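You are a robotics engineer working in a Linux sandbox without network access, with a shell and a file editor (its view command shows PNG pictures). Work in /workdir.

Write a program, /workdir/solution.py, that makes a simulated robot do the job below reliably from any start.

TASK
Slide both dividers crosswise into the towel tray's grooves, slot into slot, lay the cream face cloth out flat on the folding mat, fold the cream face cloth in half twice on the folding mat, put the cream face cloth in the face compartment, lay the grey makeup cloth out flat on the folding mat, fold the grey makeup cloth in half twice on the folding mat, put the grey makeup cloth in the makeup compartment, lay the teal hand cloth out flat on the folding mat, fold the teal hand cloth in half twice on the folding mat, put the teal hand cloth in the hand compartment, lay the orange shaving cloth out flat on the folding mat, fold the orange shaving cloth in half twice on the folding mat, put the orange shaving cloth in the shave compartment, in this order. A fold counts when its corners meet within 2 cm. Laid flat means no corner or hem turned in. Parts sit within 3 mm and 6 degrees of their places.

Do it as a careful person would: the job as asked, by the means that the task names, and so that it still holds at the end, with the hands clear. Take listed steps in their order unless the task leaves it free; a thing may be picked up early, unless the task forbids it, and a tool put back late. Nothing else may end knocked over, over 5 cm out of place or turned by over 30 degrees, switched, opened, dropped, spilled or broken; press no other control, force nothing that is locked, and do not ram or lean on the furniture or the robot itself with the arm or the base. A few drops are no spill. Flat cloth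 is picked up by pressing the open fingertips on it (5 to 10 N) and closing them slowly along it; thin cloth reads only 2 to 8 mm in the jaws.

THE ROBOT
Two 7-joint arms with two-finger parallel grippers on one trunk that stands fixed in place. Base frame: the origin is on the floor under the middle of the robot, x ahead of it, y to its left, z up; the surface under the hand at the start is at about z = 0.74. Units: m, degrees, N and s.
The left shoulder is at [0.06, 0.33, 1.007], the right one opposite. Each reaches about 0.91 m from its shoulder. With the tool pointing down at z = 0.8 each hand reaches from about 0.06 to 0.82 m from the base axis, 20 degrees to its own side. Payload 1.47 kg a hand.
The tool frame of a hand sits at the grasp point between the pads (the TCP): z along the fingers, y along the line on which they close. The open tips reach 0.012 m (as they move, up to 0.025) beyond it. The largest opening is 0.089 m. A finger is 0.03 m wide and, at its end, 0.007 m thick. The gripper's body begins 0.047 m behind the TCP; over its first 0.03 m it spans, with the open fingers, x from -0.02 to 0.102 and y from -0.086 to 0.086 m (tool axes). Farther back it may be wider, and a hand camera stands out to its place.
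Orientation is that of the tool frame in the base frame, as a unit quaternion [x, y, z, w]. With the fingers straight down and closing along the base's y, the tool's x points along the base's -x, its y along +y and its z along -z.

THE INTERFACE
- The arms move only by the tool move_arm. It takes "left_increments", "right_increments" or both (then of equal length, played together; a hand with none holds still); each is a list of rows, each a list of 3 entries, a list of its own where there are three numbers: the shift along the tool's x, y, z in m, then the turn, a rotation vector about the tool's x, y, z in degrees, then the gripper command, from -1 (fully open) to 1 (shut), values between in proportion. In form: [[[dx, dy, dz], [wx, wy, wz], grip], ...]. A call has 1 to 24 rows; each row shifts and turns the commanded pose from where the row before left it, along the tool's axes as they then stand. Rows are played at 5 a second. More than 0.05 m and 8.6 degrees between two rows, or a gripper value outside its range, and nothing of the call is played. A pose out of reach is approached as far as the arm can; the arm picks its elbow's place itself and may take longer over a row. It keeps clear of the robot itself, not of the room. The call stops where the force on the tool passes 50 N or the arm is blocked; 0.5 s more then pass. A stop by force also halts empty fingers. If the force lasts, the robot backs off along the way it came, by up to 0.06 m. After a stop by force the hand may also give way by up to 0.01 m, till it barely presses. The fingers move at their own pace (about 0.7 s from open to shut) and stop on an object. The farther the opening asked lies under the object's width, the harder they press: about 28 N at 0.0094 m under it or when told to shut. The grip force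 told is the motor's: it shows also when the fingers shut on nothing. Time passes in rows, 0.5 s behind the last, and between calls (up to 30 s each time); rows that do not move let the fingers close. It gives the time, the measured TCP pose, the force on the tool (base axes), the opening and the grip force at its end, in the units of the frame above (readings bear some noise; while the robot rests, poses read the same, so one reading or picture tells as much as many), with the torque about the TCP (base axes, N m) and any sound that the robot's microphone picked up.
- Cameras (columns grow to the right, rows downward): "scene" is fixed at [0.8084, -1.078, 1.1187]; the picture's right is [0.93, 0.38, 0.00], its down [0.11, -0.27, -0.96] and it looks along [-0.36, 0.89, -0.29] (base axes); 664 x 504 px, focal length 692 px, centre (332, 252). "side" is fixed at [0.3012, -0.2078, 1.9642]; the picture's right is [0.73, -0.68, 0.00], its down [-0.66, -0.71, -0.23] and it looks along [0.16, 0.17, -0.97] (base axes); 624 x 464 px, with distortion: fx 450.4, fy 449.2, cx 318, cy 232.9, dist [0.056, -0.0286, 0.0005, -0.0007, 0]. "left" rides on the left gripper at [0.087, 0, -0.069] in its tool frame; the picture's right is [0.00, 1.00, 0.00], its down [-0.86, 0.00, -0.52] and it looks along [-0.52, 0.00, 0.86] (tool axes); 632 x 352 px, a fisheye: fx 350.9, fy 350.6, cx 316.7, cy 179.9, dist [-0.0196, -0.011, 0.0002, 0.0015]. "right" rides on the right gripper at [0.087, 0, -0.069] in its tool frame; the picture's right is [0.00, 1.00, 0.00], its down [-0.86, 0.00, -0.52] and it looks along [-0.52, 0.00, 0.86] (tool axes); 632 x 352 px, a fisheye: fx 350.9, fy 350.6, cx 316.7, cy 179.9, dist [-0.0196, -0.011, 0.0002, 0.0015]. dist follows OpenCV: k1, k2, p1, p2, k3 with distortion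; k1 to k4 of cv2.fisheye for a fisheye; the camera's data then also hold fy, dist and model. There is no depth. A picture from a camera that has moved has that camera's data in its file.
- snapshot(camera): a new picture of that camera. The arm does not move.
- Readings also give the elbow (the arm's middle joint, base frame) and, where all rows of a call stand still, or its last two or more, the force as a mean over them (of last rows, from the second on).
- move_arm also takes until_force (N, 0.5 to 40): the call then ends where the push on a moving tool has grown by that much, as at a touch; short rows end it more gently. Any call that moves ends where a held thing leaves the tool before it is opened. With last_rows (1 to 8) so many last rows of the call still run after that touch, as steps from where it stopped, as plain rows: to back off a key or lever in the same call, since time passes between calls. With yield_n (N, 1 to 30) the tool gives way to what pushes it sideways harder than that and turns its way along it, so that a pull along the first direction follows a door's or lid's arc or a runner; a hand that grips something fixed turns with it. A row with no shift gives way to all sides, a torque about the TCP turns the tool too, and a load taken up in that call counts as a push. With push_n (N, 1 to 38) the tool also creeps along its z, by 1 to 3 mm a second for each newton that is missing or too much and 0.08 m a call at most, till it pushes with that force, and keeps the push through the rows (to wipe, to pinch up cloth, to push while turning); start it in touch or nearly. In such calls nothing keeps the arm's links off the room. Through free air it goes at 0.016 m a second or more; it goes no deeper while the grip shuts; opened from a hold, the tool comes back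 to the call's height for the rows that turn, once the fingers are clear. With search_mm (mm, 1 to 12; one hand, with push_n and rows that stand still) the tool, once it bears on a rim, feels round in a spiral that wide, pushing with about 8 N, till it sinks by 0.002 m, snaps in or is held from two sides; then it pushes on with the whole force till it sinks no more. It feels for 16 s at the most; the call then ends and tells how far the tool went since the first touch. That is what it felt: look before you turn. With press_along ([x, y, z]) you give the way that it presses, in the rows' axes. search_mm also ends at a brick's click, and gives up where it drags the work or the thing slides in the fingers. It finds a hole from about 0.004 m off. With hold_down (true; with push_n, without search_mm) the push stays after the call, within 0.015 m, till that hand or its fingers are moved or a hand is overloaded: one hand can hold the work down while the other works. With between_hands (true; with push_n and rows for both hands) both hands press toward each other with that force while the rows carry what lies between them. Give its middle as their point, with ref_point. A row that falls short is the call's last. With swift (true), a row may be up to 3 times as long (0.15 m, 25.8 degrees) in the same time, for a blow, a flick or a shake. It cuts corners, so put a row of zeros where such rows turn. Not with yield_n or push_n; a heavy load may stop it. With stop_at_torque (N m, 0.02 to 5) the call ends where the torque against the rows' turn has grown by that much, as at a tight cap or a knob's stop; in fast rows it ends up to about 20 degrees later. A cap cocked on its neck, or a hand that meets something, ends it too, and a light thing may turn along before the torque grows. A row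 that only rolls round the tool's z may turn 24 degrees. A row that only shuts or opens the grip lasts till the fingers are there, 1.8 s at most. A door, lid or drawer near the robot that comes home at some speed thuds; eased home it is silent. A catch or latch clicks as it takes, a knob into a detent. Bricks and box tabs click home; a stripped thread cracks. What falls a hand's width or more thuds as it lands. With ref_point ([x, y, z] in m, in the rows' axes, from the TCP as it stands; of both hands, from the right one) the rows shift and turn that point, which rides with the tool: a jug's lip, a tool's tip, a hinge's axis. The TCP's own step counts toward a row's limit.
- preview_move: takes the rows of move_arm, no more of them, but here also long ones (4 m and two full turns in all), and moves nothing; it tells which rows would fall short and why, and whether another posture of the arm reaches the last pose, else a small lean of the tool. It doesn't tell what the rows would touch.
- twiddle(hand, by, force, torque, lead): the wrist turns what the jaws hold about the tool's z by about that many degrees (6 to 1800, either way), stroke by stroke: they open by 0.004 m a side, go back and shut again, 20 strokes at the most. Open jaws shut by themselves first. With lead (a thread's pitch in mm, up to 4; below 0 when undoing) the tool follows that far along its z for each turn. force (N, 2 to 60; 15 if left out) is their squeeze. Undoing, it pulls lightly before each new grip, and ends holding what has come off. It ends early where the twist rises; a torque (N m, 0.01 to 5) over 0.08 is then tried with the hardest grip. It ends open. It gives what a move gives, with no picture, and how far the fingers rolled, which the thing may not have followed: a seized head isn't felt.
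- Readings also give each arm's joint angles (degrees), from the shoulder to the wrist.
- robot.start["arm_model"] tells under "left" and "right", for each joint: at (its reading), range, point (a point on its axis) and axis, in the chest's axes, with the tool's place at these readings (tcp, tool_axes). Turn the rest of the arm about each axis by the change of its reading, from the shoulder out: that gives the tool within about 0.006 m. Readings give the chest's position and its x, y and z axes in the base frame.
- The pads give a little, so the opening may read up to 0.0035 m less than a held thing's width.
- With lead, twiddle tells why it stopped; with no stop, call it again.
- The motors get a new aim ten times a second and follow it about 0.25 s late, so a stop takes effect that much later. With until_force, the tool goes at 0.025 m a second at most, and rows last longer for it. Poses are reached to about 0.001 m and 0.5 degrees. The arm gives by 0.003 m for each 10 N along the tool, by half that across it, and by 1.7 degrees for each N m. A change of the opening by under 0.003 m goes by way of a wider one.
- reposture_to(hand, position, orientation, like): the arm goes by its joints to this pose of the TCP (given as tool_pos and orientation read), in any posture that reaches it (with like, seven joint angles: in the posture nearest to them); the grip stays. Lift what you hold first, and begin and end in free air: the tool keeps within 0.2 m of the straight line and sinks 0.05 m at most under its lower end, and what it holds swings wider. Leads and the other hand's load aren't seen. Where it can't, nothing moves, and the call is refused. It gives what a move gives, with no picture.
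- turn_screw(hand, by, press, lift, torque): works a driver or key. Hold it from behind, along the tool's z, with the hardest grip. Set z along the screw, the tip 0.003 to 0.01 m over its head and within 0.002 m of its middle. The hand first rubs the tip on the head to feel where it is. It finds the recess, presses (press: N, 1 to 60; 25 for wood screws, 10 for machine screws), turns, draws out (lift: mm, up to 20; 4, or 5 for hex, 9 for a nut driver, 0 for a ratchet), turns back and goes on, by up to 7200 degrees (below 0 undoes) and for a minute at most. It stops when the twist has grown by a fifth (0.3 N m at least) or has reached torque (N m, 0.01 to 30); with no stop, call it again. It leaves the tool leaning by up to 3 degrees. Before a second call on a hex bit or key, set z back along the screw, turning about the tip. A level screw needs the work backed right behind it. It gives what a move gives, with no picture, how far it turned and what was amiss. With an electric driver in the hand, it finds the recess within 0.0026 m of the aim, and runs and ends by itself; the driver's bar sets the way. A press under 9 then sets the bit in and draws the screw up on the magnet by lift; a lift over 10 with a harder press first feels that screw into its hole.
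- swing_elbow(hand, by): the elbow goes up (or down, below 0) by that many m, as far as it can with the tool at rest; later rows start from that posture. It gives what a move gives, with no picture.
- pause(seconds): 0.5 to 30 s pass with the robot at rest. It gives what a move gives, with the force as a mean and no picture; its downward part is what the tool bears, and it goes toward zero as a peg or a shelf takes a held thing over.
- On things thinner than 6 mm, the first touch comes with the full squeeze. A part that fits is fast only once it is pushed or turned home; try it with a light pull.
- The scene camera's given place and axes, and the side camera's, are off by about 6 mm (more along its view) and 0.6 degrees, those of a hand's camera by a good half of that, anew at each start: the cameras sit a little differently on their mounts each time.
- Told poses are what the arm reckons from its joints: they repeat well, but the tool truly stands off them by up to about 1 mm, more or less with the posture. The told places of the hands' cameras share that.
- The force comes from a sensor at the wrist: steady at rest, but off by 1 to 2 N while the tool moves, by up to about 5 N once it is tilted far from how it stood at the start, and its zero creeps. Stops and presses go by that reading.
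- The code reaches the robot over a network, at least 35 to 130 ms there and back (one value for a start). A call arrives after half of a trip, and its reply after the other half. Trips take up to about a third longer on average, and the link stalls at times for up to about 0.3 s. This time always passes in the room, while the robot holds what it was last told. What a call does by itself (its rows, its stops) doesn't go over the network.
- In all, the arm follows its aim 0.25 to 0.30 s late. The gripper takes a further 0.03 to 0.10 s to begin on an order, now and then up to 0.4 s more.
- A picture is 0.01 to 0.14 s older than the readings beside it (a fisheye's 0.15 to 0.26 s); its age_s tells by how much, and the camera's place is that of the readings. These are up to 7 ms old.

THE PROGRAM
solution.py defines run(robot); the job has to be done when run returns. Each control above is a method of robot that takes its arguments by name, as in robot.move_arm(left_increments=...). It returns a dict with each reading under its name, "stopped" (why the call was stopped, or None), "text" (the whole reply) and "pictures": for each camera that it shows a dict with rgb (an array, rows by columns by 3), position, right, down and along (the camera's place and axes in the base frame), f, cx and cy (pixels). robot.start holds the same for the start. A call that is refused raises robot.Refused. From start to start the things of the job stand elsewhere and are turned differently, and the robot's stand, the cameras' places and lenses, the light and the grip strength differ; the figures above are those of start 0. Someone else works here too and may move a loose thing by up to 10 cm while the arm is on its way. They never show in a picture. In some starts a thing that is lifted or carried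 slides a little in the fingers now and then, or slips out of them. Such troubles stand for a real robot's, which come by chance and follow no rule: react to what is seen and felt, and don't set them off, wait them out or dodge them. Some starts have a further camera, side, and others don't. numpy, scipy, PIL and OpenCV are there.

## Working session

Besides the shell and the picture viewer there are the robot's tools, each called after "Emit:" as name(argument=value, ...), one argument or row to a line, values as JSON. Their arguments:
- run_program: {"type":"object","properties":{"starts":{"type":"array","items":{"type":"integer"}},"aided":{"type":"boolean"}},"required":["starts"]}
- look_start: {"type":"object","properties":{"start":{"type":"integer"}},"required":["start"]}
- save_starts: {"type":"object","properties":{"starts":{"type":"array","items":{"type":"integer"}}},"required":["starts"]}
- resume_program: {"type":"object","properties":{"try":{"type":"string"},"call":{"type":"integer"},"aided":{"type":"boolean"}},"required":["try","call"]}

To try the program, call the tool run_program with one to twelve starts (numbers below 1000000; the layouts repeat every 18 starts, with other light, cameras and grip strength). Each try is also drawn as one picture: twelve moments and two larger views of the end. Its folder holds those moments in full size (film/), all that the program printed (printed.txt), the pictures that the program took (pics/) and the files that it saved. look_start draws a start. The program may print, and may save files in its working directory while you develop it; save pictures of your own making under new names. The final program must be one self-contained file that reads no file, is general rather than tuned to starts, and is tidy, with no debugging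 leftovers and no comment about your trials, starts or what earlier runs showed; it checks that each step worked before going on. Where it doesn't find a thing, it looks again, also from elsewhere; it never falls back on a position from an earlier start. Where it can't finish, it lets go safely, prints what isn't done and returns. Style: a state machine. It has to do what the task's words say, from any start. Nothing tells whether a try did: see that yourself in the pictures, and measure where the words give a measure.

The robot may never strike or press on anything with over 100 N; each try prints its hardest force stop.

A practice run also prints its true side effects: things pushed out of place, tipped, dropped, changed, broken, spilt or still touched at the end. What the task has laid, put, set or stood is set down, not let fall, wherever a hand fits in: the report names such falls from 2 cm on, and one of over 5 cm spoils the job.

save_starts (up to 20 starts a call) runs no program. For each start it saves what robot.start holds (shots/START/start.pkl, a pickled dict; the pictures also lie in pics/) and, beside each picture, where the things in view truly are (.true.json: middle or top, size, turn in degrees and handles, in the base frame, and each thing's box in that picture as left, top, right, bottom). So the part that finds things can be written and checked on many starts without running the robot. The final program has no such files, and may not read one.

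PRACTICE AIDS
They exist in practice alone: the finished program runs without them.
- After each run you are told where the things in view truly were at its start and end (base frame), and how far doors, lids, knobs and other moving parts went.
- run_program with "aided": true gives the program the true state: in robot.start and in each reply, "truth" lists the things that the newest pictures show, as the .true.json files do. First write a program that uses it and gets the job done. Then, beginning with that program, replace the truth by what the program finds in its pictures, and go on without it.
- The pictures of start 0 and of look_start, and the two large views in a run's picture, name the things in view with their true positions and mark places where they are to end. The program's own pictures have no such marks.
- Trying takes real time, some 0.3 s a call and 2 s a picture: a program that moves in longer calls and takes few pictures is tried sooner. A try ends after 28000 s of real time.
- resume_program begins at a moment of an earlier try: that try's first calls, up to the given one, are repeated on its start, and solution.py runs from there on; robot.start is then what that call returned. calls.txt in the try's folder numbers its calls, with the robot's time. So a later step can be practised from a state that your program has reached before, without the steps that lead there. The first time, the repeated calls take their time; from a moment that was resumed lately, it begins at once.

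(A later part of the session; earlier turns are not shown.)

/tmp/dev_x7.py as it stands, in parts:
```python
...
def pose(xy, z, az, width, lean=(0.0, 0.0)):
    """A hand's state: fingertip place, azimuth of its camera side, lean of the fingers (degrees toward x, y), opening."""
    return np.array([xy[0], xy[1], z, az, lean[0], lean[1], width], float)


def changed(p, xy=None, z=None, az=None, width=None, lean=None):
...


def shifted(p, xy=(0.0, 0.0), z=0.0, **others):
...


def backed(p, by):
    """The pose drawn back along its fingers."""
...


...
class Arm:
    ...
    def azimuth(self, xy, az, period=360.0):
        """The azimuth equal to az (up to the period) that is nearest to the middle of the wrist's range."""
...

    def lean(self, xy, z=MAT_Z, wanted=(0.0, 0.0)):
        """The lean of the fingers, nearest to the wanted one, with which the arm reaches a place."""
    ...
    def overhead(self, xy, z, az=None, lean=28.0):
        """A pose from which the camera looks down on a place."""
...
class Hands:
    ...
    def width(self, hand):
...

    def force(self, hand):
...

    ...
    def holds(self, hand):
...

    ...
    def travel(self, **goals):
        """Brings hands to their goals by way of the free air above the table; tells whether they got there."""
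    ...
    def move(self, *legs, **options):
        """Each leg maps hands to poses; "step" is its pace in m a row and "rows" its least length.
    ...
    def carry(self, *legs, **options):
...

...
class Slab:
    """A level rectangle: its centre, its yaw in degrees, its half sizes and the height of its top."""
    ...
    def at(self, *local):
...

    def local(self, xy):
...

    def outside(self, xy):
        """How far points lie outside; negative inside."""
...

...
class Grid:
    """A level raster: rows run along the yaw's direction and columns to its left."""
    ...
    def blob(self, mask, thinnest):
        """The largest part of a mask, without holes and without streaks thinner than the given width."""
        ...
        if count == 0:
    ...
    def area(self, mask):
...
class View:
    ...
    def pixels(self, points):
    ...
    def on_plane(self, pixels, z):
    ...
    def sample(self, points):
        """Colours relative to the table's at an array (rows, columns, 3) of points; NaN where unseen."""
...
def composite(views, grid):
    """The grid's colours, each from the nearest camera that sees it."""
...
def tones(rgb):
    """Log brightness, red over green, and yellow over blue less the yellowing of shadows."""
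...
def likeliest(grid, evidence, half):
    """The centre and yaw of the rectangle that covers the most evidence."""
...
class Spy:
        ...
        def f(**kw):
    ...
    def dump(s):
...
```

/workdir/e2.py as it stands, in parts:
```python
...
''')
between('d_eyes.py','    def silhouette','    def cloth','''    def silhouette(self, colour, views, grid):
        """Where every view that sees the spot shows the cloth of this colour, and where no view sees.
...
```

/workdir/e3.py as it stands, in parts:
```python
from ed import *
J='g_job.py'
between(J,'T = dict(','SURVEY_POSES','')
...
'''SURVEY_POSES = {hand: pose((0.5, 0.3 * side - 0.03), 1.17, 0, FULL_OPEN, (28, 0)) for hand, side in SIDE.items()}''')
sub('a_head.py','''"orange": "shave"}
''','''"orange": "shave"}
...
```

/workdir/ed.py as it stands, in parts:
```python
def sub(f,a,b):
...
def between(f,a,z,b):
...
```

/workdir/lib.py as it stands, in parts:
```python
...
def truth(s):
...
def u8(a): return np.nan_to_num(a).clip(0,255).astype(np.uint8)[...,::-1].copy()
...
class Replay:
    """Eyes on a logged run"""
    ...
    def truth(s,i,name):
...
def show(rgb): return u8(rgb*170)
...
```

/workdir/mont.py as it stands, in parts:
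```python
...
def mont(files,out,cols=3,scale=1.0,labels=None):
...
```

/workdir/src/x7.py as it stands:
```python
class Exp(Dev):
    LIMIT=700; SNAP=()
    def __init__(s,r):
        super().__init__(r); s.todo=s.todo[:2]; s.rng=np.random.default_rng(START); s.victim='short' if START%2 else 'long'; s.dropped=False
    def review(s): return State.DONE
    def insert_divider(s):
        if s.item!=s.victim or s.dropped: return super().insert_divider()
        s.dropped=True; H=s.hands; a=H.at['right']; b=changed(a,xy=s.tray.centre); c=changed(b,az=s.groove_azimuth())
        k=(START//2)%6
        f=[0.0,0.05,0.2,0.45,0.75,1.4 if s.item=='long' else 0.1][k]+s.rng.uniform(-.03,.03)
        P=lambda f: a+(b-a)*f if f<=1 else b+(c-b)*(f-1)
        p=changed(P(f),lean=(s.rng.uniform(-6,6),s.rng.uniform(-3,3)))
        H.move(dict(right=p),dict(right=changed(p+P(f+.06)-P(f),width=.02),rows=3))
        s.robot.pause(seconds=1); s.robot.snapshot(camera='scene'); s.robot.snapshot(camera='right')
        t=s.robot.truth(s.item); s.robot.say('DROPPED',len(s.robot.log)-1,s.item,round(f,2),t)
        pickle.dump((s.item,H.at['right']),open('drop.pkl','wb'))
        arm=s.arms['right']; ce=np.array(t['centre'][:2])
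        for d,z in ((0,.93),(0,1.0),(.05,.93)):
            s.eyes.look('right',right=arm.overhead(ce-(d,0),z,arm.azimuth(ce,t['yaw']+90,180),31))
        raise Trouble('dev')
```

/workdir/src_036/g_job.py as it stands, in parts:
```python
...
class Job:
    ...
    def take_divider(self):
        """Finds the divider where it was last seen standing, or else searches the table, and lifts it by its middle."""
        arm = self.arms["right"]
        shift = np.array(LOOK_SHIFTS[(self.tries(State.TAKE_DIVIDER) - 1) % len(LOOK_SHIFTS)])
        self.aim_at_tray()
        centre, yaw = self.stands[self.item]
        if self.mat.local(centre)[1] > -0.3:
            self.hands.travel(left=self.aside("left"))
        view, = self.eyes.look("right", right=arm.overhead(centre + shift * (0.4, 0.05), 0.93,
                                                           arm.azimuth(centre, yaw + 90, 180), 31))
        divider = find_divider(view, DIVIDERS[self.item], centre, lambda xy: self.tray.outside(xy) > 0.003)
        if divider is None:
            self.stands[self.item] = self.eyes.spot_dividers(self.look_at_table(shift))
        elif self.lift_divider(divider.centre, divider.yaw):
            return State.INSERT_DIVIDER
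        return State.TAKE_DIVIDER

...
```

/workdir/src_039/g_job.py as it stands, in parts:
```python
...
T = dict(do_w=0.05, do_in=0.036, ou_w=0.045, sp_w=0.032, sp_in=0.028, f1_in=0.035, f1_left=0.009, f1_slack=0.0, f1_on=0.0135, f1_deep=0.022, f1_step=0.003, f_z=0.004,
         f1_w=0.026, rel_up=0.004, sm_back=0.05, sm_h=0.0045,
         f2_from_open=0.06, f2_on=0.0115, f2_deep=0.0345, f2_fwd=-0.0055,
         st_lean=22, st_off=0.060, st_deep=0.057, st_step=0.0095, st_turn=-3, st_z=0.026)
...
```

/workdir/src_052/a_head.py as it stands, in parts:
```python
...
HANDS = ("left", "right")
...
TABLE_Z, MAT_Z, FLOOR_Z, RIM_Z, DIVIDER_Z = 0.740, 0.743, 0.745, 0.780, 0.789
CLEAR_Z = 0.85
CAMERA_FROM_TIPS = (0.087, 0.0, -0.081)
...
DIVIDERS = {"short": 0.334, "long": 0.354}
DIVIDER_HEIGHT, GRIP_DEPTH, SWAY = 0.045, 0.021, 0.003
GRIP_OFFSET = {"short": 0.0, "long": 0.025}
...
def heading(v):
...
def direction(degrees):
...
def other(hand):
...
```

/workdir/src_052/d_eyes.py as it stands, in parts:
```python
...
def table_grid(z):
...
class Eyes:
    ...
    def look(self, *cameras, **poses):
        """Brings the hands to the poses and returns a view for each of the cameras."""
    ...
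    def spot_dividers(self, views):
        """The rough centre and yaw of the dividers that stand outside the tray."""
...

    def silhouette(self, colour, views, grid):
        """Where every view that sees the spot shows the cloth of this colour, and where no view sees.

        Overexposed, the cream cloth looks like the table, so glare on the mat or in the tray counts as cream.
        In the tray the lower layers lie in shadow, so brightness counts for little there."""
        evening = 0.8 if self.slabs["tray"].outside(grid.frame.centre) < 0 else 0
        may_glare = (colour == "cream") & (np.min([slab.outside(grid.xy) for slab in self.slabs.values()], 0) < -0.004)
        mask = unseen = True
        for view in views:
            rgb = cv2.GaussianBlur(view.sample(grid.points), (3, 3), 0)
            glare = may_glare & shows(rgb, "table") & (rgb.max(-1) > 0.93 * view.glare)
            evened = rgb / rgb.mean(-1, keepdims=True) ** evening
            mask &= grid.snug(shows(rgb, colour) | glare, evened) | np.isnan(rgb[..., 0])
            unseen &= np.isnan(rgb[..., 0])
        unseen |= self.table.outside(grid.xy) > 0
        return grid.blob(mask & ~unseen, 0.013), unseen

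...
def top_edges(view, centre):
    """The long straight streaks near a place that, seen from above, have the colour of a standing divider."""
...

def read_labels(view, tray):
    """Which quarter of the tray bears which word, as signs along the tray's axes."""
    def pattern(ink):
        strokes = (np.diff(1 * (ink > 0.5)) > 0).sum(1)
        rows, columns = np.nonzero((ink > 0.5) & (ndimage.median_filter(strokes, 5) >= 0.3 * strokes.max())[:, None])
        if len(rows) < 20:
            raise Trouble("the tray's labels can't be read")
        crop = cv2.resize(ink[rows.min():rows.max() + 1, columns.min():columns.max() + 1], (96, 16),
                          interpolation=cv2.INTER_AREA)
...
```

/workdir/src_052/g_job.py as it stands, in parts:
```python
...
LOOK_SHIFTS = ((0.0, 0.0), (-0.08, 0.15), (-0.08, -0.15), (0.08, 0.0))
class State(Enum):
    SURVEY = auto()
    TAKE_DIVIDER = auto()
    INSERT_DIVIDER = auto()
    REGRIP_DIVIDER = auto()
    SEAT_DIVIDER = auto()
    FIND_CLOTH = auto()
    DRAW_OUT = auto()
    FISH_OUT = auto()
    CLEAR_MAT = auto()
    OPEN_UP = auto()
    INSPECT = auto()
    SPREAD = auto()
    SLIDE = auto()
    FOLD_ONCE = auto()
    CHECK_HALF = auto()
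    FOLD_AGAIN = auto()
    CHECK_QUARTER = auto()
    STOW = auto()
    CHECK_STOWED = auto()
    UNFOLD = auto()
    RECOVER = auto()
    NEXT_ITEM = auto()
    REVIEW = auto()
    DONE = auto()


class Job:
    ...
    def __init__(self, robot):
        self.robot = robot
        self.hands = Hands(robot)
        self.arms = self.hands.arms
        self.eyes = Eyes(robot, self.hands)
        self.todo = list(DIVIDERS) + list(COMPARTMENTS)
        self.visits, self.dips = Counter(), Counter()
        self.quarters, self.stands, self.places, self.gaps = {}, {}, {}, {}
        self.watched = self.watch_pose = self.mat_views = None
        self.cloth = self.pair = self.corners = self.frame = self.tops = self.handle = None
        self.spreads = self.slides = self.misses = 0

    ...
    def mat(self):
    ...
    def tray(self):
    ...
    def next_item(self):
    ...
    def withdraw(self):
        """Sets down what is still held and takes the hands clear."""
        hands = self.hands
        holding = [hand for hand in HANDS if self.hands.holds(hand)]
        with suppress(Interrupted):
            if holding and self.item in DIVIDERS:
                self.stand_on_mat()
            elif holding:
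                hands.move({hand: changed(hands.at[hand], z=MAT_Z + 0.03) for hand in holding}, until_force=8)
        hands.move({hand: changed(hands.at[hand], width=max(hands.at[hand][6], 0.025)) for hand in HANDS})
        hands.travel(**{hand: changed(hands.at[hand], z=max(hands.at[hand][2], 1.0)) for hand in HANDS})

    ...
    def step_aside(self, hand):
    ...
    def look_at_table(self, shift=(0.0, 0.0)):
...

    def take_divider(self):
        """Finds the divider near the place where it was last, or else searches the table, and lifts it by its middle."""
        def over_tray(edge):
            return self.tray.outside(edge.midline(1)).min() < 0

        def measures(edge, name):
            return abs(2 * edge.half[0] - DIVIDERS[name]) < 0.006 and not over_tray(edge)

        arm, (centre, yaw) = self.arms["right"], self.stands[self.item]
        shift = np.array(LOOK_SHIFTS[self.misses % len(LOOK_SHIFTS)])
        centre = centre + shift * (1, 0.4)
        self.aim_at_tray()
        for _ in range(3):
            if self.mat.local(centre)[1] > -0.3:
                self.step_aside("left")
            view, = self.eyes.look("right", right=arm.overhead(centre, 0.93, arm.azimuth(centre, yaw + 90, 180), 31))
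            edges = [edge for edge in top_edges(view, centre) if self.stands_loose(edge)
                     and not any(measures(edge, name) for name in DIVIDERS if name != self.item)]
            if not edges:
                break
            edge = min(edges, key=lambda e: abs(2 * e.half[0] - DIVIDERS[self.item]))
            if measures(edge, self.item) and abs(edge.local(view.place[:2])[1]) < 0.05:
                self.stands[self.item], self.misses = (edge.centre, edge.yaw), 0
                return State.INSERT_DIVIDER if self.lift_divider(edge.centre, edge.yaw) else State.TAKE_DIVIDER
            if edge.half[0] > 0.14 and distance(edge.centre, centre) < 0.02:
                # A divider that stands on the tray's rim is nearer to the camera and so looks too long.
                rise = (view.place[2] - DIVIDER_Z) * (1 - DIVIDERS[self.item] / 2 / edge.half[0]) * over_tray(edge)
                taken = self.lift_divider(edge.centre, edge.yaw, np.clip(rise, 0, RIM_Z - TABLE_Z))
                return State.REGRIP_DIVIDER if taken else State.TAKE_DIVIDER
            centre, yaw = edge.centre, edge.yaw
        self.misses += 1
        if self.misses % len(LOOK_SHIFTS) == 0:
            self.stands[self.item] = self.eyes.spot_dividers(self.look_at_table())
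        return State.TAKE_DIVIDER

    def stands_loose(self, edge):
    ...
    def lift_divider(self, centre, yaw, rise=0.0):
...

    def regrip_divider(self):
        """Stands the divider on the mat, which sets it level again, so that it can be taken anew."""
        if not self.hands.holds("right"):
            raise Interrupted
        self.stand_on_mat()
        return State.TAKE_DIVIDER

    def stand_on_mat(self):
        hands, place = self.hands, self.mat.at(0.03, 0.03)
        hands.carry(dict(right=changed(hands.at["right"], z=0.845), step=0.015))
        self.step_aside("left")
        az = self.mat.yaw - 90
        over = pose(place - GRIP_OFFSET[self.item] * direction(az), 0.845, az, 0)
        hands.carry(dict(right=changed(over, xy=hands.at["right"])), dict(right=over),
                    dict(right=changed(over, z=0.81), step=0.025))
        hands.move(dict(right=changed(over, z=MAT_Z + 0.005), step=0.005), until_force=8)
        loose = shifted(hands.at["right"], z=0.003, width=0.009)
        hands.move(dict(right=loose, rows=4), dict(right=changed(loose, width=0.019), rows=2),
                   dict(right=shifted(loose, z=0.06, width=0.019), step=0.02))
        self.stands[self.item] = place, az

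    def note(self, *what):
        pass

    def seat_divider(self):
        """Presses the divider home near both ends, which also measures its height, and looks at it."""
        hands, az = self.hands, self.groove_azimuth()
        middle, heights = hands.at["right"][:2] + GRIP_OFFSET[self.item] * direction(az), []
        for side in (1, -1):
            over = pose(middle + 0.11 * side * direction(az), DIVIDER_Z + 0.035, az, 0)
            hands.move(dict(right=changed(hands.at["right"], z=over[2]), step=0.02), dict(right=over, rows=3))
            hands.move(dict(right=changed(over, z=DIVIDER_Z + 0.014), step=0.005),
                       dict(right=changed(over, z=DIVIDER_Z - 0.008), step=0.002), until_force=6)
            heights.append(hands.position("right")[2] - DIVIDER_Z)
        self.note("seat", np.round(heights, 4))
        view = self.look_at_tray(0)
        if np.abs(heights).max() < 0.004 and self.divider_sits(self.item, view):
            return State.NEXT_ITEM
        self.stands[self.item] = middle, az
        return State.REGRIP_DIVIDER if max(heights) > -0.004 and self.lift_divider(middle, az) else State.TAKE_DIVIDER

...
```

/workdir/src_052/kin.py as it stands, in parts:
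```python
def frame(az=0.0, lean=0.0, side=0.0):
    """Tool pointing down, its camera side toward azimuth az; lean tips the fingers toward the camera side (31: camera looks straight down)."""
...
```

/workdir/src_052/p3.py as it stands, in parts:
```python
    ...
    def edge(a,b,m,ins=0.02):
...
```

View /workdir/v/a.png

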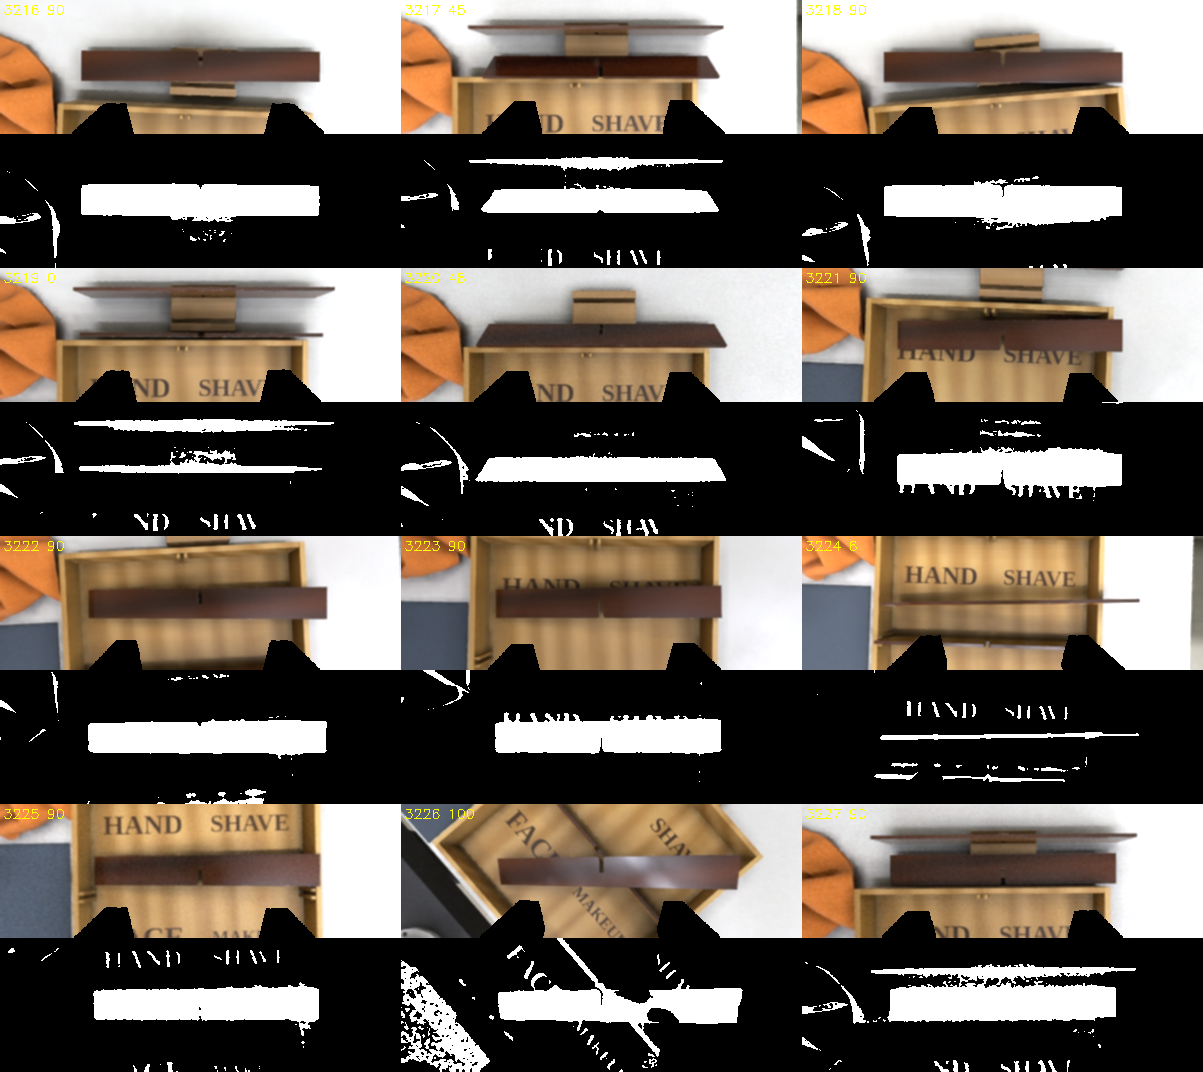

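```bash
cd /workdir && python - <<'E'
from ed import *
sub('d_eyes.py','''def read_labels(view, tray):''','''def dark_wood(rgb):
    return (tones(rgb) @ (0, 1, -0.45) > 0.12) & (rgb[..., 0] < 0.6)


def fallen_divider(view, centre, length):
    """The middle and the axes (lengthwise, and toward the slot's mouth) of a divider that lies near a place, or None."""
    def placed(x, local):
        return x[:3] + local @ Rotation.from_euler("xyz", x[3:]).as_matrix().T[:2]

    def wood(grid):
        return dark_wood(cv2.GaussianBlur(view.sample(grid.points), (3, 3), 0))

    half, signs = np.array([length, DIVIDER_HEIGHT]) / 2, np.array([(1, 1), (1, -1), (-1, 1), (-1, -1)])
    wide = Grid(centre, 0.28, FALLEN_Z, 0.004)
    centre, yaw = likeliest(wide, wood(wide), half)
    near = Grid(centre, half + (0.05, 0.02), FALLEN_Z, yaw=yaw)
    face = near.blob(wood(near), 0.013)
    if near.area(face) < 2 * half.prod():
        return None
    corners = near.xy[face][(near.frame.local(near.xy[face]) @ (signs * (1, 0.8)).T).argmax(0)]
    fit = optimize.least_squares(
        lambda x: np.append(view.on_plane(view.pixels(placed(x, signs * half)), FALLEN_Z) - corners, 0.003 * x[3:5]),
        np.r_[centre, FALLEN_Z, 0, 0, np.radians(yaw)])
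    middle, axes = fit.x[:3], placed(fit.x, np.eye(2)) - fit.x[:3]
    if np.abs(fit.fun).max() > 0.005 or abs(middle[2] - FALLEN_Z) > 0.04 or abs(axes[1, 2]) > 0.85:
        return None
    notches = []
    for side in (1, -1):
        strip = np.log(view.sample(placed(fit.x, Grid((0, 0.012 * side), (0.02, 0.006), 0).xy))).mean(1)
        notches.append(np.linalg.norm(strip - ndimage.median_filter(strip, (15, 1)), axis=1).max())
    return middle, axes[0], axes[1] * (1 if notches[0] > notches[1] else -1)


def read_labels(view, tray):''')
sub('a_head.py','CLEAR_Z = 0.85','CLEAR_Z, FALLEN_Z = 0.85, 0.768')
sub('d_eyes.py','''    def silhouette(self''','''    def spot_fallen(self, views):
        """The rough centre and yaw of the broadest strip of the dividers' wood."""
        grid = table_grid(FALLEN_Z)
        return likeliest(grid, dark_wood(composite(views, grid)) & (self.table.outside(grid.xy) < 0), (0.17, 0.02))

    def silhouette(self''')
sub('g_job.py','''    REGRIP_DIVIDER = auto()
''','''    REGRIP_DIVIDER = auto()
    PICK_UP_FALLEN = auto()
    HAND_OVER = auto()
''')
sub('g_job.py','self.spreads = self.slides = self.misses = 0','self.spreads = self.slides = self.misses = self.off_middle = 0')
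sub('g_job.py','''    def take_divider(self):''','''    def look_at_divider(self, centre, yaw):
        arm = self.arms["right"]
        if self.mat.local(centre)[1] > -0.3:
            self.step_aside("left")
        return self.eyes.look("right", right=arm.overhead(centre, 0.93, arm.azimuth(centre, yaw + 90, 180), 31))[0]

    def take_divider(self):''')
sub('g_job.py','''        arm, (centre, yaw) = self.arms["right"], self.stands[self.item]
''','''        centre, yaw = self.stands[self.item]
''')
sub('g_job.py','''            if self.mat.local(centre)[1] > -0.3:
                self.step_aside("left")
            view, = self.eyes.look("right", right=arm.overhead(centre, 0.93, arm.azimuth(centre, yaw + 90, 180), 31))
''','''            view = self.look_at_divider(centre, yaw)
''')
sub('g_job.py','''self.eyes.spot_dividers(self.look_at_table())
        return State.TAKE_DIVIDER
''','''self.eyes.spot_dividers(self.look_at_table())
        return State.PICK_UP_FALLEN
''')
between('g_job.py','    def regrip_divider(self):','    def note(self','''    def regrip_divider(self):
        """Stands the divider on the mat, which sets it level again, so that it can be taken anew."""
        holding = [hand for hand in HANDS if self.hands.holds(hand)]
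        if not holding:
            raise Interrupted
        self.stand_on_mat(holding[0])
        return State.TAKE_DIVIDER

    def stand_on_mat(self, hand):
        hands, place = self.hands, self.mat.at(0.03, 0.03)
        hands.carry({hand: changed(hands.at[hand], z=0.845), "step": 0.015})
        self.step_aside(other(hand))
        az = self.mat.yaw - 90
        over = pose(place - GRIP_OFFSET[self.item] * direction(az), 0.845, az, 0)
        hands.carry({hand: changed(over, xy=hands.at[hand])}, {hand: over}, {hand: changed(over, z=0.81), "step": 0.025})
        hands.move({hand: changed(over, z=MAT_Z + 0.005), "step": 0.005}, until_force=8)
        loose = shifted(hands.at[hand], z=0.003, width=0.009)
        hands.move({hand: loose, "rows": 4}, {hand: changed(loose, width=0.019), "rows": 2},
                   {hand: shifted(loose, z=0.06, width=0.019), "step": 0.02})
        self.stands[self.item] = place, az

    def pick_up_fallen(self):
        """Searches the table for a divider that has fallen over, and takes it across its width where the fingers fit."""
        def hindered(offset):
            place = middle + offset * along
            fingers = Grid(place[:2], (0.015, 0.042), 0, yaw=az).xy
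            walls = np.abs(self.tray.outside(fingers) + 0.003).min() < 0.004
            seated = self.item == "long" and self.tray.outside(place[:2]) < 0
            return (walls and place[2] < RIM_Z) or (seated and np.abs(self.tray.local(fingers)[..., 0]).min() < 0.004)

        arm, hands, half, tries = self.arms["right"], self.hands, DIVIDERS[self.item] / 2, self.tries(State.PICK_UP_FALLEN) - 1
        shift = np.array(LOOK_SHIFTS[tries % len(LOOK_SHIFTS)])
        centre, yaw = self.eyes.spot_fallen(self.look_at_table(shift))
        found = fallen_divider(self.look_at_divider(centre + 0.4 * shift, yaw), centre, 2 * half)
        self.note("fallen", centre, yaw, found)
        if not found:
            return State.TAKE_DIVIDER
        middle, along, slotward = found
        az = arm.azimuth(middle[:2], heading(slotward) + (-90 if self.item == "short" else 90))
        along *= np.sign(along[:2] @ direction(az))
        offsets = np.outer((0.09, 0.12, half - 0.015, half + 0.001), np.copysign(1, along[2]) * np.array([1, -1])).ravel()
        free = [offset for offset in offsets if not hindered(offset)] or offsets
        self.off_middle = free[tries % len(free)]
        place = middle + self.off_middle * along
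        grip = pose(place, place[2] - abs(slotward[2]) * DIVIDER_HEIGHT / 2 - 0.011, az, 0.056, arm.lean(place[:2]))
        hands.travel(right=backed(grip, 0.06))
        hands.move(dict(right=grip, step=0.005), until_force=5)
        grip = hands.at["right"]
        if grip[2] < place[2] + 0.006:
            hands.move(dict(right=shifted(grip, z=-0.001, width=0.035), rows=3))
            self.note("edgewise", self.off_middle, place, grip, hands.width("right"))
            if 0.038 < hands.width("right") < 0.05:
                return State.HAND_OVER
            hands.move(dict(right=grip))
        return State.TAKE_DIVIDER

    def hand_over(self):
        """Tilts the flat divider's top edge toward the left hand, which takes it by that; or else lays it on the mat."""
        hands, place = self.hands, self.mat.at(0.03, 0.03)
        taking = pose(place, CLEAR_Z, 0, 0.055, (0, -45))
        giving = backed(pose(place + (self.off_middle, 0), CLEAR_Z, 0, 0.035, (0, 45)), -0.008)
        level = changed(giving, lean=(0, 0))
        hands.travel(left=backed(taking, 0.12))
        if hands.move(dict(right=changed(hands.at["right"], z=level[2]), step=0.015), dict(right=level, step=0.03),
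                      dict(right=giving), dict(left=taking, step=0.02)):
            hands.move(dict(left=changed(taking, width=0), rows=5))
        self.note("passed", hands.width("left"), hands.width("right"), hands.force("left"))
        if not hands.holds("left"):
            hands.move(dict(left=backed(taking, 0.12)), dict(right=level))
            hands.move(dict(right=changed(level, z=MAT_Z), step=0.005), until_force=5)
        opened = changed(hands.at["right"], width=0.06)
        hands.move(dict(right=opened, rows=3), dict(right=backed(opened, 0.07), step=0.02))
        self.stands[self.item] = place, 0
        return State.REGRIP_DIVIDER if hands.holds("left") else State.TAKE_DIVIDER

''')
sub('g_job.py','''                self.stand_on_mat()
''','''                self.stand_on_mat(holding[0])
''')
E
grep -n "def note" -B3 -A3 src/g_job.py | head -20
cat > t62.py <<'E'
from lib import *
import time
for n in range(3216,3228):
    R=Replay(f'056_start{n}'); idx=[i for i,(a,k,r) in enumerate(R.L) if a=='snapshot']
    item='short' if n%2 else 'long'; t=R.truth(idx[-1],item)
    print(n,t['centre'],t['yaw'],t['tilt'],[(round(2*e.half[0],3),e.centre) for e in top_edges(R.view(idx[-3]),np.array(t['centre'][:2]))])
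    for i in idx[-3:]:
        t0=time.time(); f=fallen_divider(R.view(i),np.array(t['centre'][:2])+.02,DIVIDERS[item])
        print('    ',None if not f else (((f[0]-t['centre'])*1e3).round(),f[1].round(2),f[2].round(2)))
E
python t62.py
```

```text
167-        self.note_cloths(views[:2])
168-        return State.TAKE_DIVIDER
169-
170:    def note_cloths(self, views):
171-        grid = table_grid(0.76)
172-        rgb = composite(views, grid)
173-        for colour in COMPARTMENTS:
--
367-        self.stands[self.item] = place, 0
368-        return State.REGRIP_DIVIDER if hands.holds("left") else State.TAKE_DIVIDER
369-
370:    def note(self, *what):
371-        pass
372-
373-    def seat_divider(self):
3216 [0.723, -0.366, 0.758] -88.0 90 []
     (array([ 1., -1.,  1.]), array([ 0.03, -1.  , -0.01]), array([ 1.  ,  0.03, -0.01]))
     (array([ 1.,  1., -0.]), array([ 0.03, -1.  ,  0.01]), array([1.  , 0.03, 0.01]))
     (array([ 1.,  1., -0.]), array([ 0.03, -1.  ,  0.01]), array([ 1.  ,  0.03, -0.02]))
3217 [0.681, -0.377, 0.768] -90.0 45 [(np.float64(0.352), array([ 0.735, -0.369]))]
     (array([0., 4., 1.]), array([ 0.  , -1.  ,  0.02]), array([-0.69,  0.01,  0.73]))
     (array([-0.,  4.,  1.]), array([-0.  , -1.  ,  0.02]), array([-0.68,  0.02,  0.74]))
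     None
3218 [0.705, -0.361, 0.758] -95.0 90 []
     (array([-1.,  2.,  1.]), array([ 0.09,  1.  , -0.01]), array([ 1.  , -0.09,  0.02]))
     (array([-0., -0., -1.]), array([ 0.09,  1.  , -0.  ]), array([ 1.  , -0.09, -0.04]))
     (array([0., 0., 0.]), array([ 0.09,  1.  , -0.  ]), array([ 0.99, -0.09, -0.04]))
3219 [0.723, -0.317, 0.762] -90.0 0 [(np.float64(0.329), array([ 0.722, -0.317])), (np.float64(0.353), array([ 0.784, -0.322]))]
     None
     None
     None
3220 [0.68, -0.316, 0.768] -90.0 48 [(np.float64(0.251), array([ 0.667, -0.249]))]
     (array([-1., -2.,  0.]), array([-0.01, -1.  , -0.02]), array([ 0.73,  0.01, -0.68]))
     (array([-1., -0., -0.]), array([-0.  , -1.  , -0.01]), array([ 0.73,  0.01, -0.68]))
     None
3221 [0.57, -0.26, 0.766] -88.0 90 [(np.float64(0.352), array([ 0.684, -0.271]))]
     (array([ -2., -23.,   1.]), array([ 0.05, -0.99, -0.11]), array([-1.  , -0.04, -0.03]))
     (array([ -2., -21.,   2.]), array([ 0.05, -0.99, -0.14]), array([-1.  , -0.04, -0.05]))
     (array([ -2., -15.,  -1.]), array([ 0.07, -1.  , -0.02]), array([-0.99, -0.07, -0.08]))
3222 [0.583, -0.368, 0.767] -93.0 90 []
     (array([-1., -1., -1.]), array([ 0.05,  0.99, -0.09]), array([ 1.  , -0.05,  0.05]))
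     (array([-1., -3., -2.]), array([ 0.05,  1.  , -0.06]), array([ 1.  , -0.05, -0.01]))
     (array([-0., -2., -1.]), array([-0.04, -1.  ,  0.09]), array([ 1.  , -0.05, -0.03]))
3223 [0.517, -0.301, 0.765] -89.0 90 []
     (array([-0., -5.,  0.]), array([ 0.03, -1.  ,  0.06]), array([-1.  , -0.03, -0.02]))
     (array([ 0., -5.,  0.]), array([ 0.03, -1.  ,  0.05]), array([-1.  , -0.03,  0.01]))
     (array([ 1., -3.,  0.]), array([ 0.02, -1.  ,  0.09]), array([-1.  , -0.02,  0.04]))
3224 [0.54, -0.365, 0.787] -88.0 6 [(np.float64(0.384), array([ 0.541, -0.375]))]
     None
     None
     None
3225 [0.466, -0.395, 0.765] -91.0 90 []
     (array([ 0., -5., -0.]), array([-0.01, -1.  ,  0.05]), array([-1.  ,  0.01, -0.02]))
     (array([-0., -2.,  0.]), array([-0.01, -1.  ,  0.06]), array([ 1.  , -0.01, -0.03]))
     (array([ 1., -3.,  1.]), array([-0.01, -1.  ,  0.07]), array([-1.  ,  0.02,  0.05]))
3226 [0.411, -0.424, 0.788] -41.0 100 [(np.float64(0.161), array([ 0.428, -0.33 ]))]
     None
     None
     None
3227 [0.692, -0.369, 0.758] -90.0 90 [(np.float64(0.353), array([ 0.737, -0.371])), (np.float64(0.31), array([ 0.674, -0.365]))]
     (array([ 2., -0.,  3.]), array([ 0.01, -1.  , -0.01]), array([-1.  , -0.01,  0.08]))
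     (array([ 2., -4.,  4.]), array([ 0.02, -1.  , -0.05]), array([-1.  , -0.02,  0.07]))
     (array([3., 1., 2.]), array([ 0.01, -1.  ,  0.01]), array([-1.  , -0.01,  0.07]))
```

```bash
cd /workdir && python - <<'E'
from ed import *
sub('d_eyes.py','''    face = near.blob(wood(near), 0.013)
    if near.area(face) < 2 * half.prod():
        return None
''','''    across_glare = Slab(centre, yaw, (0.12, 0.008), 0).outside(near.xy) < 0
    face = near.blob(wood(near) | across_glare, 0.013)
    if near.area(face & wood(near)) < 2 * half.prod():
        return None
    DBG.append((view.sample(near.points),face))
''')
sub('d_eyes.py','''(0.02, 0.006), 0).xy))).mean(1)
''','''(0.03, 0.008), 0).xy))).mean(1)
''')
sub('d_eyes.py','''    return middle, axes[0]''','''    print(np.round(notches,2),np.abs(fit.fun).max().round(4),end='')
    return middle, axes[0]''')
E
cat > t62.py <<'E'
import lib
from lib import *
lib.DBG=[]; ims=[]
for n in range(3216,3228):
    R=Replay(f'056_start{n}'); idx=[i for i,(a,k,r) in enumerate(R.L) if a=='snapshot']
    item='short' if n%2 else 'long'; t=R.truth(idx[-1],item)
    print(n,t['centre'],t['yaw'],t['tilt'])
    for i in idx[-3:]:
        lib.DBG.clear(); f=fallen_divider(R.view(i),np.array(t['centre'][:2])+.02,DIVIDERS[item])
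        print('    ',None if not f else (((f[0]-t['centre'])*1e3).round(),f[1].round(2),f[2].round(2)))
        if lib.DBG and n in (3221,3225,3226,3217): ims.append(np.rot90(np.hstack([show(lib.DBG[0][0]*1.5),u8(np.dstack([lib.DBG[0][1]*255]*3))])).copy())
mont(ims,'v/a.png',3,1.0,['']*len(ims))
E
python t62.py | sed 's/array//g'
```

```text
3216 [0.723, -0.366, 0.758] -88.0 90
[0.35 0.04] 0.0021     (([ 1., -1.,  1.]), ([ 0.03, -1.  , -0.01]), ([ 1.  ,  0.03, -0.01]))
[0.15 0.02] 0.0028     (([ 1.,  1., -0.]), ([ 0.03, -1.  ,  0.01]), ([1.  , 0.03, 0.01]))
[0.57 0.06] 0.0015     (([ 1.,  1., -0.]), ([ 0.03, -1.  ,  0.01]), ([ 1.  ,  0.03, -0.02]))
3217 [0.681, -0.377, 0.768] -90.0 45
[0.46 2.27] 0.0024     (([0., 4., 1.]), ([ 0.  , -1.  ,  0.02]), ([-0.69,  0.01,  0.73]))
[0.65 1.99] 0.0025     (([-0.,  4.,  1.]), ([-0.  , -1.  ,  0.02]), ([-0.68,  0.02,  0.74]))
     None
3218 [0.705, -0.361, 0.758] -95.0 90
[0.03 0.61] 0.0016     (([-1.,  2.,  1.]), ([ 0.09,  1.  , -0.01]), ([ 1.  , -0.09,  0.02]))
[0.02 0.59] 0.0018     (([-0., -0., -1.]), ([ 0.09,  1.  , -0.  ]), ([ 1.  , -0.09, -0.04]))
[0.06 0.46] 0.0016     (([0., 0., 0.]), ([ 0.09,  1.  , -0.  ]), ([ 0.99, -0.09, -0.04]))
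3219 [0.723, -0.317, 0.762] -90.0 0
     None
     None
     None
3220 [0.68, -0.316, 0.768] -90.0 48
[2.02 0.1 ] 0.0027     (([-1., -2.,  0.]), ([-0.01, -1.  , -0.02]), ([ 0.73,  0.01, -0.68]))
[0.53 0.15] 0.0022     (([-1., -0., -0.]), ([-0.  , -1.  , -0.01]), ([ 0.73,  0.01, -0.68]))
     None
3221 [0.57, -0.26, 0.766] -88.0 90
[0.06 0.39] 0.001     (([ -2., -23.,   1.]), ([ 0.05, -0.99, -0.11]), ([-1.  , -0.04, -0.03]))
[0.05 0.32] 0.001     (([ -2., -21.,   2.]), ([ 0.05, -0.99, -0.14]), ([-1.  , -0.04, -0.05]))
[0.05 0.43] 0.0003     (([ -2., -15.,  -1.]), ([ 0.07, -1.  , -0.02]), ([-0.99, -0.07, -0.08]))
3222 [0.583, -0.368, 0.767] -93.0 90
[0.11 1.41] 0.0032     (([-1., -1., -1.]), ([ 0.05,  0.99, -0.09]), ([ 1.  , -0.05,  0.05]))
[0.02 1.6 ] 0.0027     (([-1., -3., -2.]), ([ 0.05,  1.  , -0.06]), ([ 1.  , -0.05, -0.01]))
[0.24 0.02] 0.002     (([-0., -2., -1.]), ([-0.04, -1.  ,  0.09]), ([ 1.  , -0.05, -0.03]))
3223 [0.517, -0.301, 0.765] -89.0 90
[0.06 0.52] 0.0015     (([-0., -5.,  0.]), ([ 0.03, -1.  ,  0.06]), ([-1.  , -0.03, -0.02]))
[0.04 0.11] 0.0028     (([ 0., -5.,  0.]), ([ 0.03, -1.  ,  0.05]), ([-1.  , -0.03,  0.01]))
[0.02 0.2 ] 0.0015     (([ 1., -3.,  0.]), ([ 0.02, -1.  ,  0.09]), ([-1.  , -0.02,  0.04]))
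3224 [0.54, -0.365, 0.787] -88.0 6
     None
     None
     None
3225 [0.466, -0.395, 0.765] -91.0 90
[0.15 0.32] 0.0011     (([ 0., -5., -0.]), ([-0.01, -1.  ,  0.05]), ([-1.  ,  0.01, -0.02]))
[0.11 0.11] 0.0033     (([-0., -2.,  0.]), ([-0.01, -1.  ,  0.06]), ([-1.  ,  0.01,  0.03]))
[0.09 0.54] 0.0023     (([ 1., -3.,  1.]), ([-0.01, -1.  ,  0.07]), ([-1.  ,  0.02,  0.05]))
3226 [0.411, -0.424, 0.788] -41.0 100
[1.93 0.03] 0.0027     (([ 2., -4.,  2.]), ([ 0.74, -0.65,  0.18]), ([0.62, 0.76, 0.22]))
[1.45 0.02] 0.0028     (([ 3., -5., -0.]), ([ 0.74, -0.65,  0.15]), ([0.6 , 0.75, 0.27]))
[3.3  0.04] 0.0021     (([ 1., -3.,  3.]), ([ 0.74, -0.65,  0.19]), ([0.62, 0.76, 0.18]))
3227 [0.692, -0.369, 0.758] -90.0 90
[0.08 1.13] 0.0019     (([ 2., -0.,  3.]), ([ 0.01, -1.  , -0.01]), ([-1.  , -0.01,  0.08]))
[0.08 1.41] 0.0022     (([ 2., -4.,  4.]), ([ 0.02, -1.  , -0.05]), ([-1.  , -0.02,  0.07]))
[0.07 1.13] 0.0016     (([3., 1., 2.]), ([ 0.01, -1.  ,  0.01]), ([-1.  , -0.01,  0.07]))
```

View /workdir/v/a.png

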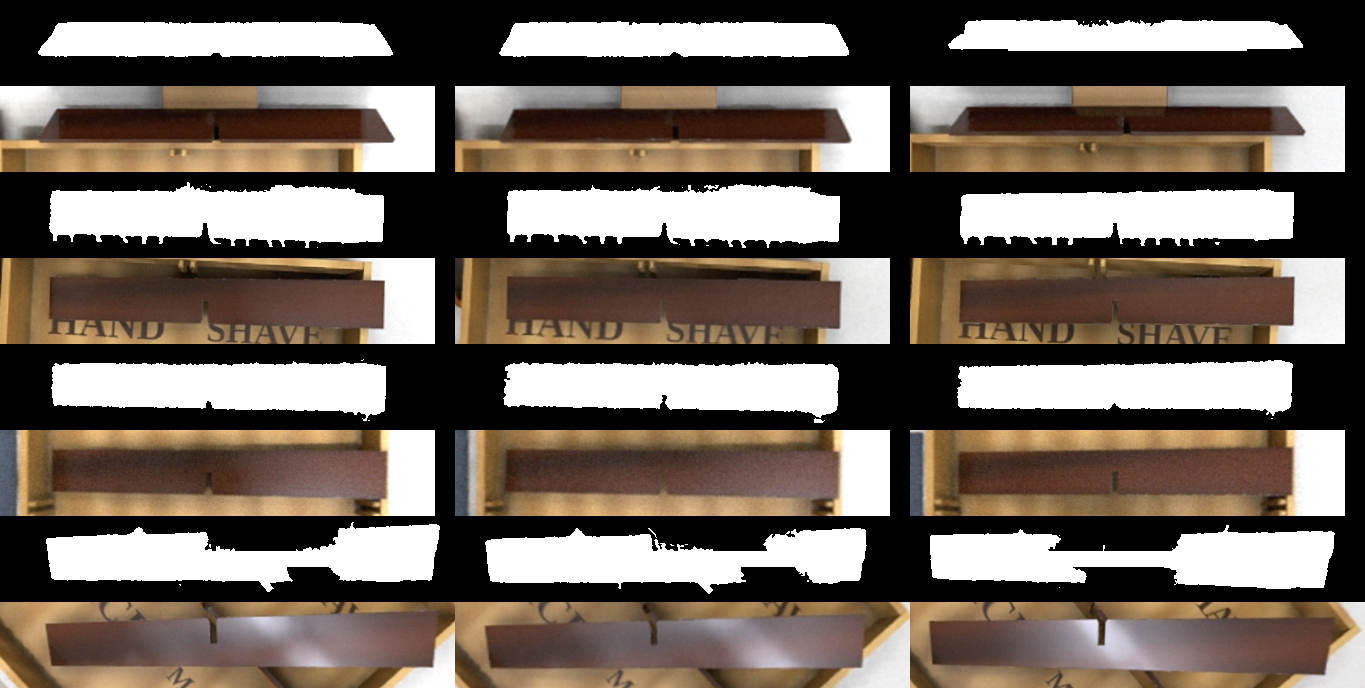

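```bash
cd /workdir && python - <<'E'
from ed import *
between('d_eyes.py','def fallen_divider(','def read_labels(','''def fallen_divider(view, centre, length):
    """The middle and the axes (lengthwise, and toward the slot's mouth) of a divider that lies near a place, or None.

    Its height and slope follow from the perspective of its corners and its slot."""
    def wood(grid):
        return dark_wood(cv2.GaussianBlur(view.sample(grid.points), (3, 3), 0))

    def slot(side):
        place = (corners[signs[:, 1] == side].mean(0) + corners.mean(0)) / 2
        strip = Grid(place, (0.03, 0.007), FALLEN_Z, yaw=yaw)
        profile = np.log(view.sample(strip.points)).mean(1)
        notch = np.linalg.norm(profile - ndimage.median_filter(profile, (15, 1)), axis=1)
        return notch.max(), side, strip.xy[notch.argmax()].mean(0)

    def axes_of(x):
        return Rotation.from_euler("xyz", x[3:]).as_matrix().T[:2]

    def misfit(x):
        shown = view.on_plane(view.pixels(x[:3] + np.vstack([signs, (0, side / 2)]) * half @ axes_of(x)), FALLEN_Z)
        return np.append((shown - np.vstack([corners, mouth])) @ near.frame.axes.T * (1, 0.5), 0.003 * x[3:5])

    half, signs = np.array([length, DIVIDER_HEIGHT]) / 2, np.array([(1, 1), (1, -1), (-1, 1), (-1, -1)])
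    wide = Grid(centre, 0.28, FALLEN_Z, 0.004)
    centre, yaw = likeliest(wide, wood(wide), half)
    near = Grid(centre, half + (0.05, 0.02), FALLEN_Z, yaw=yaw)
    across_glare = Slab(centre, yaw, (0.12, 0.008), 0).outside(near.xy) < 0
    face = near.blob(wood(near) | across_glare, 0.013)
    corners = near.xy[face][(near.frame.local(near.xy[face]) @ (signs * (1, 0.8)).T).argmax(0)]
    (faint, _, _), (clear, side, mouth) = sorted(map(slot, (1, -1)))
    if near.area(face & wood(near)) < 2 * half.prod() or not clear > 1.6 * faint:
        return None
    fit = optimize.least_squares(misfit, np.r_[centre, FALLEN_Z, 0, 0, np.radians(yaw)])
    middle, (along, across) = fit.x[:3], axes_of(fit.x)
    if np.abs(fit.fun).max() > 0.005 or abs(middle[2] - FALLEN_Z) > 0.04 or abs(across[2]) > 0.85:
        return None
    return middle, along, side * across


''')
sub('g_job.py','''return State.INSERT_DIVIDER if self.lift_divider(edge.centre, edge.yaw) else State.TAKE_DIVIDER''','''return State.INSERT_DIVIDER if self.lift_divider(edge.centre, edge.yaw) else State.PICK_UP_FALLEN''')
sub('g_job.py','''return State.REGRIP_DIVIDER if taken else State.TAKE_DIVIDER''','''return State.REGRIP_DIVIDER if taken else State.PICK_UP_FALLEN''')
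s=open('src/x7.py').read()
s=s[:s.index("        pickle.dump((s.item")]+"        H.at['right'][6]=0; raise Interrupted\n    def next_item(s): return State.DONE if s.item==s.victim else super().next_item()\n"
s=s.replace("LIMIT=700; SNAP=()","LIMIT=330; SNAP=('hang','edgewise','passed')")
open('src/x8.py','w').write(s)
E
sed -i '/DBG and/d;/^mont/d' t62.py; python t62.py | sed 's/array//g' | grep -v None; ./b.sh x8
```

```text
3216 [0.723, -0.366, 0.758] -88.0 90
     (([1., 0., 1.]), ([ 0.03, -1.  , -0.  ]), ([ 1.  ,  0.03, -0.  ]))
     (([1., 0., 0.]), ([ 0.03, -1.  , -0.  ]), ([1.  , 0.03, 0.02]))
     (([ 1., -1.,  0.]), ([ 0.03, -1.  , -0.01]), ([1.  , 0.03, 0.01]))
3217 [0.681, -0.377, 0.768] -90.0 45
     (([0., 0., 1.]), ([ 0.  , -1.  , -0.02]), ([-0.72, -0.01,  0.69]))
     (([0., 2., 1.]), ([-0.  , -1.  , -0.01]), ([-0.72, -0.  ,  0.69]))
3218 [0.705, -0.361, 0.758] -95.0 90
     (([-1.,  1.,  1.]), ([ 0.09,  1.  , -0.01]), ([ 1.  , -0.09,  0.02]))
     (([-0.,  1., -1.]), ([ 0.09,  1.  , -0.01]), ([ 1.  , -0.09, -0.03]))
     (([-0., -2.,  0.]), ([0.09, 1.  , 0.02]), ([ 1.  , -0.09, -0.01]))
3219 [0.723, -0.317, 0.762] -90.0 0
3220 [0.68, -0.316, 0.768] -90.0 48
     (([-1.,  0.,  1.]), ([-0.01, -1.  ,  0.01]), ([ 0.78, -0.01, -0.62]))
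     (([-1., -1.,  0.]), ([-0.  , -1.  , -0.01]), ([ 0.78,  0.01, -0.62]))
3221 [0.57, -0.26, 0.766] -88.0 90
     (([-3.,  2.,  0.]), ([ 0.04, -0.99,  0.14]), ([-1.  , -0.05, -0.04]))
     (([-3.,  3.,  1.]), ([ 0.05, -0.99,  0.16]), ([-1.  , -0.06, -0.07]))
     (([-3.,  2., -0.]), ([ 0.04, -0.99,  0.14]), ([-1.  , -0.05, -0.07]))
3222 [0.583, -0.368, 0.767] -93.0 90
     (([-1., -0.,  0.]), ([ 0.05,  0.99, -0.1 ]), ([ 1.  , -0.05,  0.04]))
     (([-1., -0., -1.]), ([ 0.05,  0.99, -0.09]), ([ 1.  , -0.05, -0.  ]))
     (([-1., -0., -1.]), ([-0.04, -0.99,  0.1 ]), ([ 1.  , -0.04,  0.  ]))
3223 [0.517, -0.301, 0.765] -89.0 90
     (([-0.,  3.,  2.]), ([ 0.03, -0.99,  0.14]), ([-1.  , -0.03, -0.02]))
     (([0., 0., 2.]), ([ 0.03, -0.99,  0.11]), ([-1.  , -0.03,  0.  ]))
     (([0., 1., 1.]), ([ 0.02, -0.99,  0.13]), ([-1.  , -0.01,  0.02]))
3224 [0.54, -0.365, 0.787] -88.0 6
3225 [0.466, -0.395, 0.765] -91.0 90
     (([0., 2., 1.]), ([-0.01, -0.99,  0.12]), ([-1.  ,  0.01, -0.02]))
     (([1., 0., 2.]), ([-0.02, -0.99,  0.1 ]), ([-1.  ,  0.02,  0.  ]))
3226 [0.411, -0.424, 0.788] -41.0 100
     (([-1., -2.,  3.]), ([ 0.73, -0.65,  0.21]), ([0.62, 0.76, 0.2 ]))
     (([-1., -2.,  2.]), ([ 0.73, -0.65,  0.21]), ([0.61, 0.76, 0.22]))
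     (([ 0., -2.,  3.]), ([ 0.73, -0.65,  0.2 ]), ([0.62, 0.76, 0.18]))
3227 [0.692, -0.369, 0.758] -90.0 90
     (([ 2., -0.,  4.]), ([ 0.01, -1.  , -0.01]), ([-1.  , -0.01,  0.06]))
     (([2., 0., 4.]), ([ 0.01, -1.  , -0.01]), ([-1.  , -0.01,  0.05]))
     (([3., 2., 2.]), ([ 0.01, -1.  ,  0.01]), ([-1.  , -0.  ,  0.03]))
built ok 1829 lines
```

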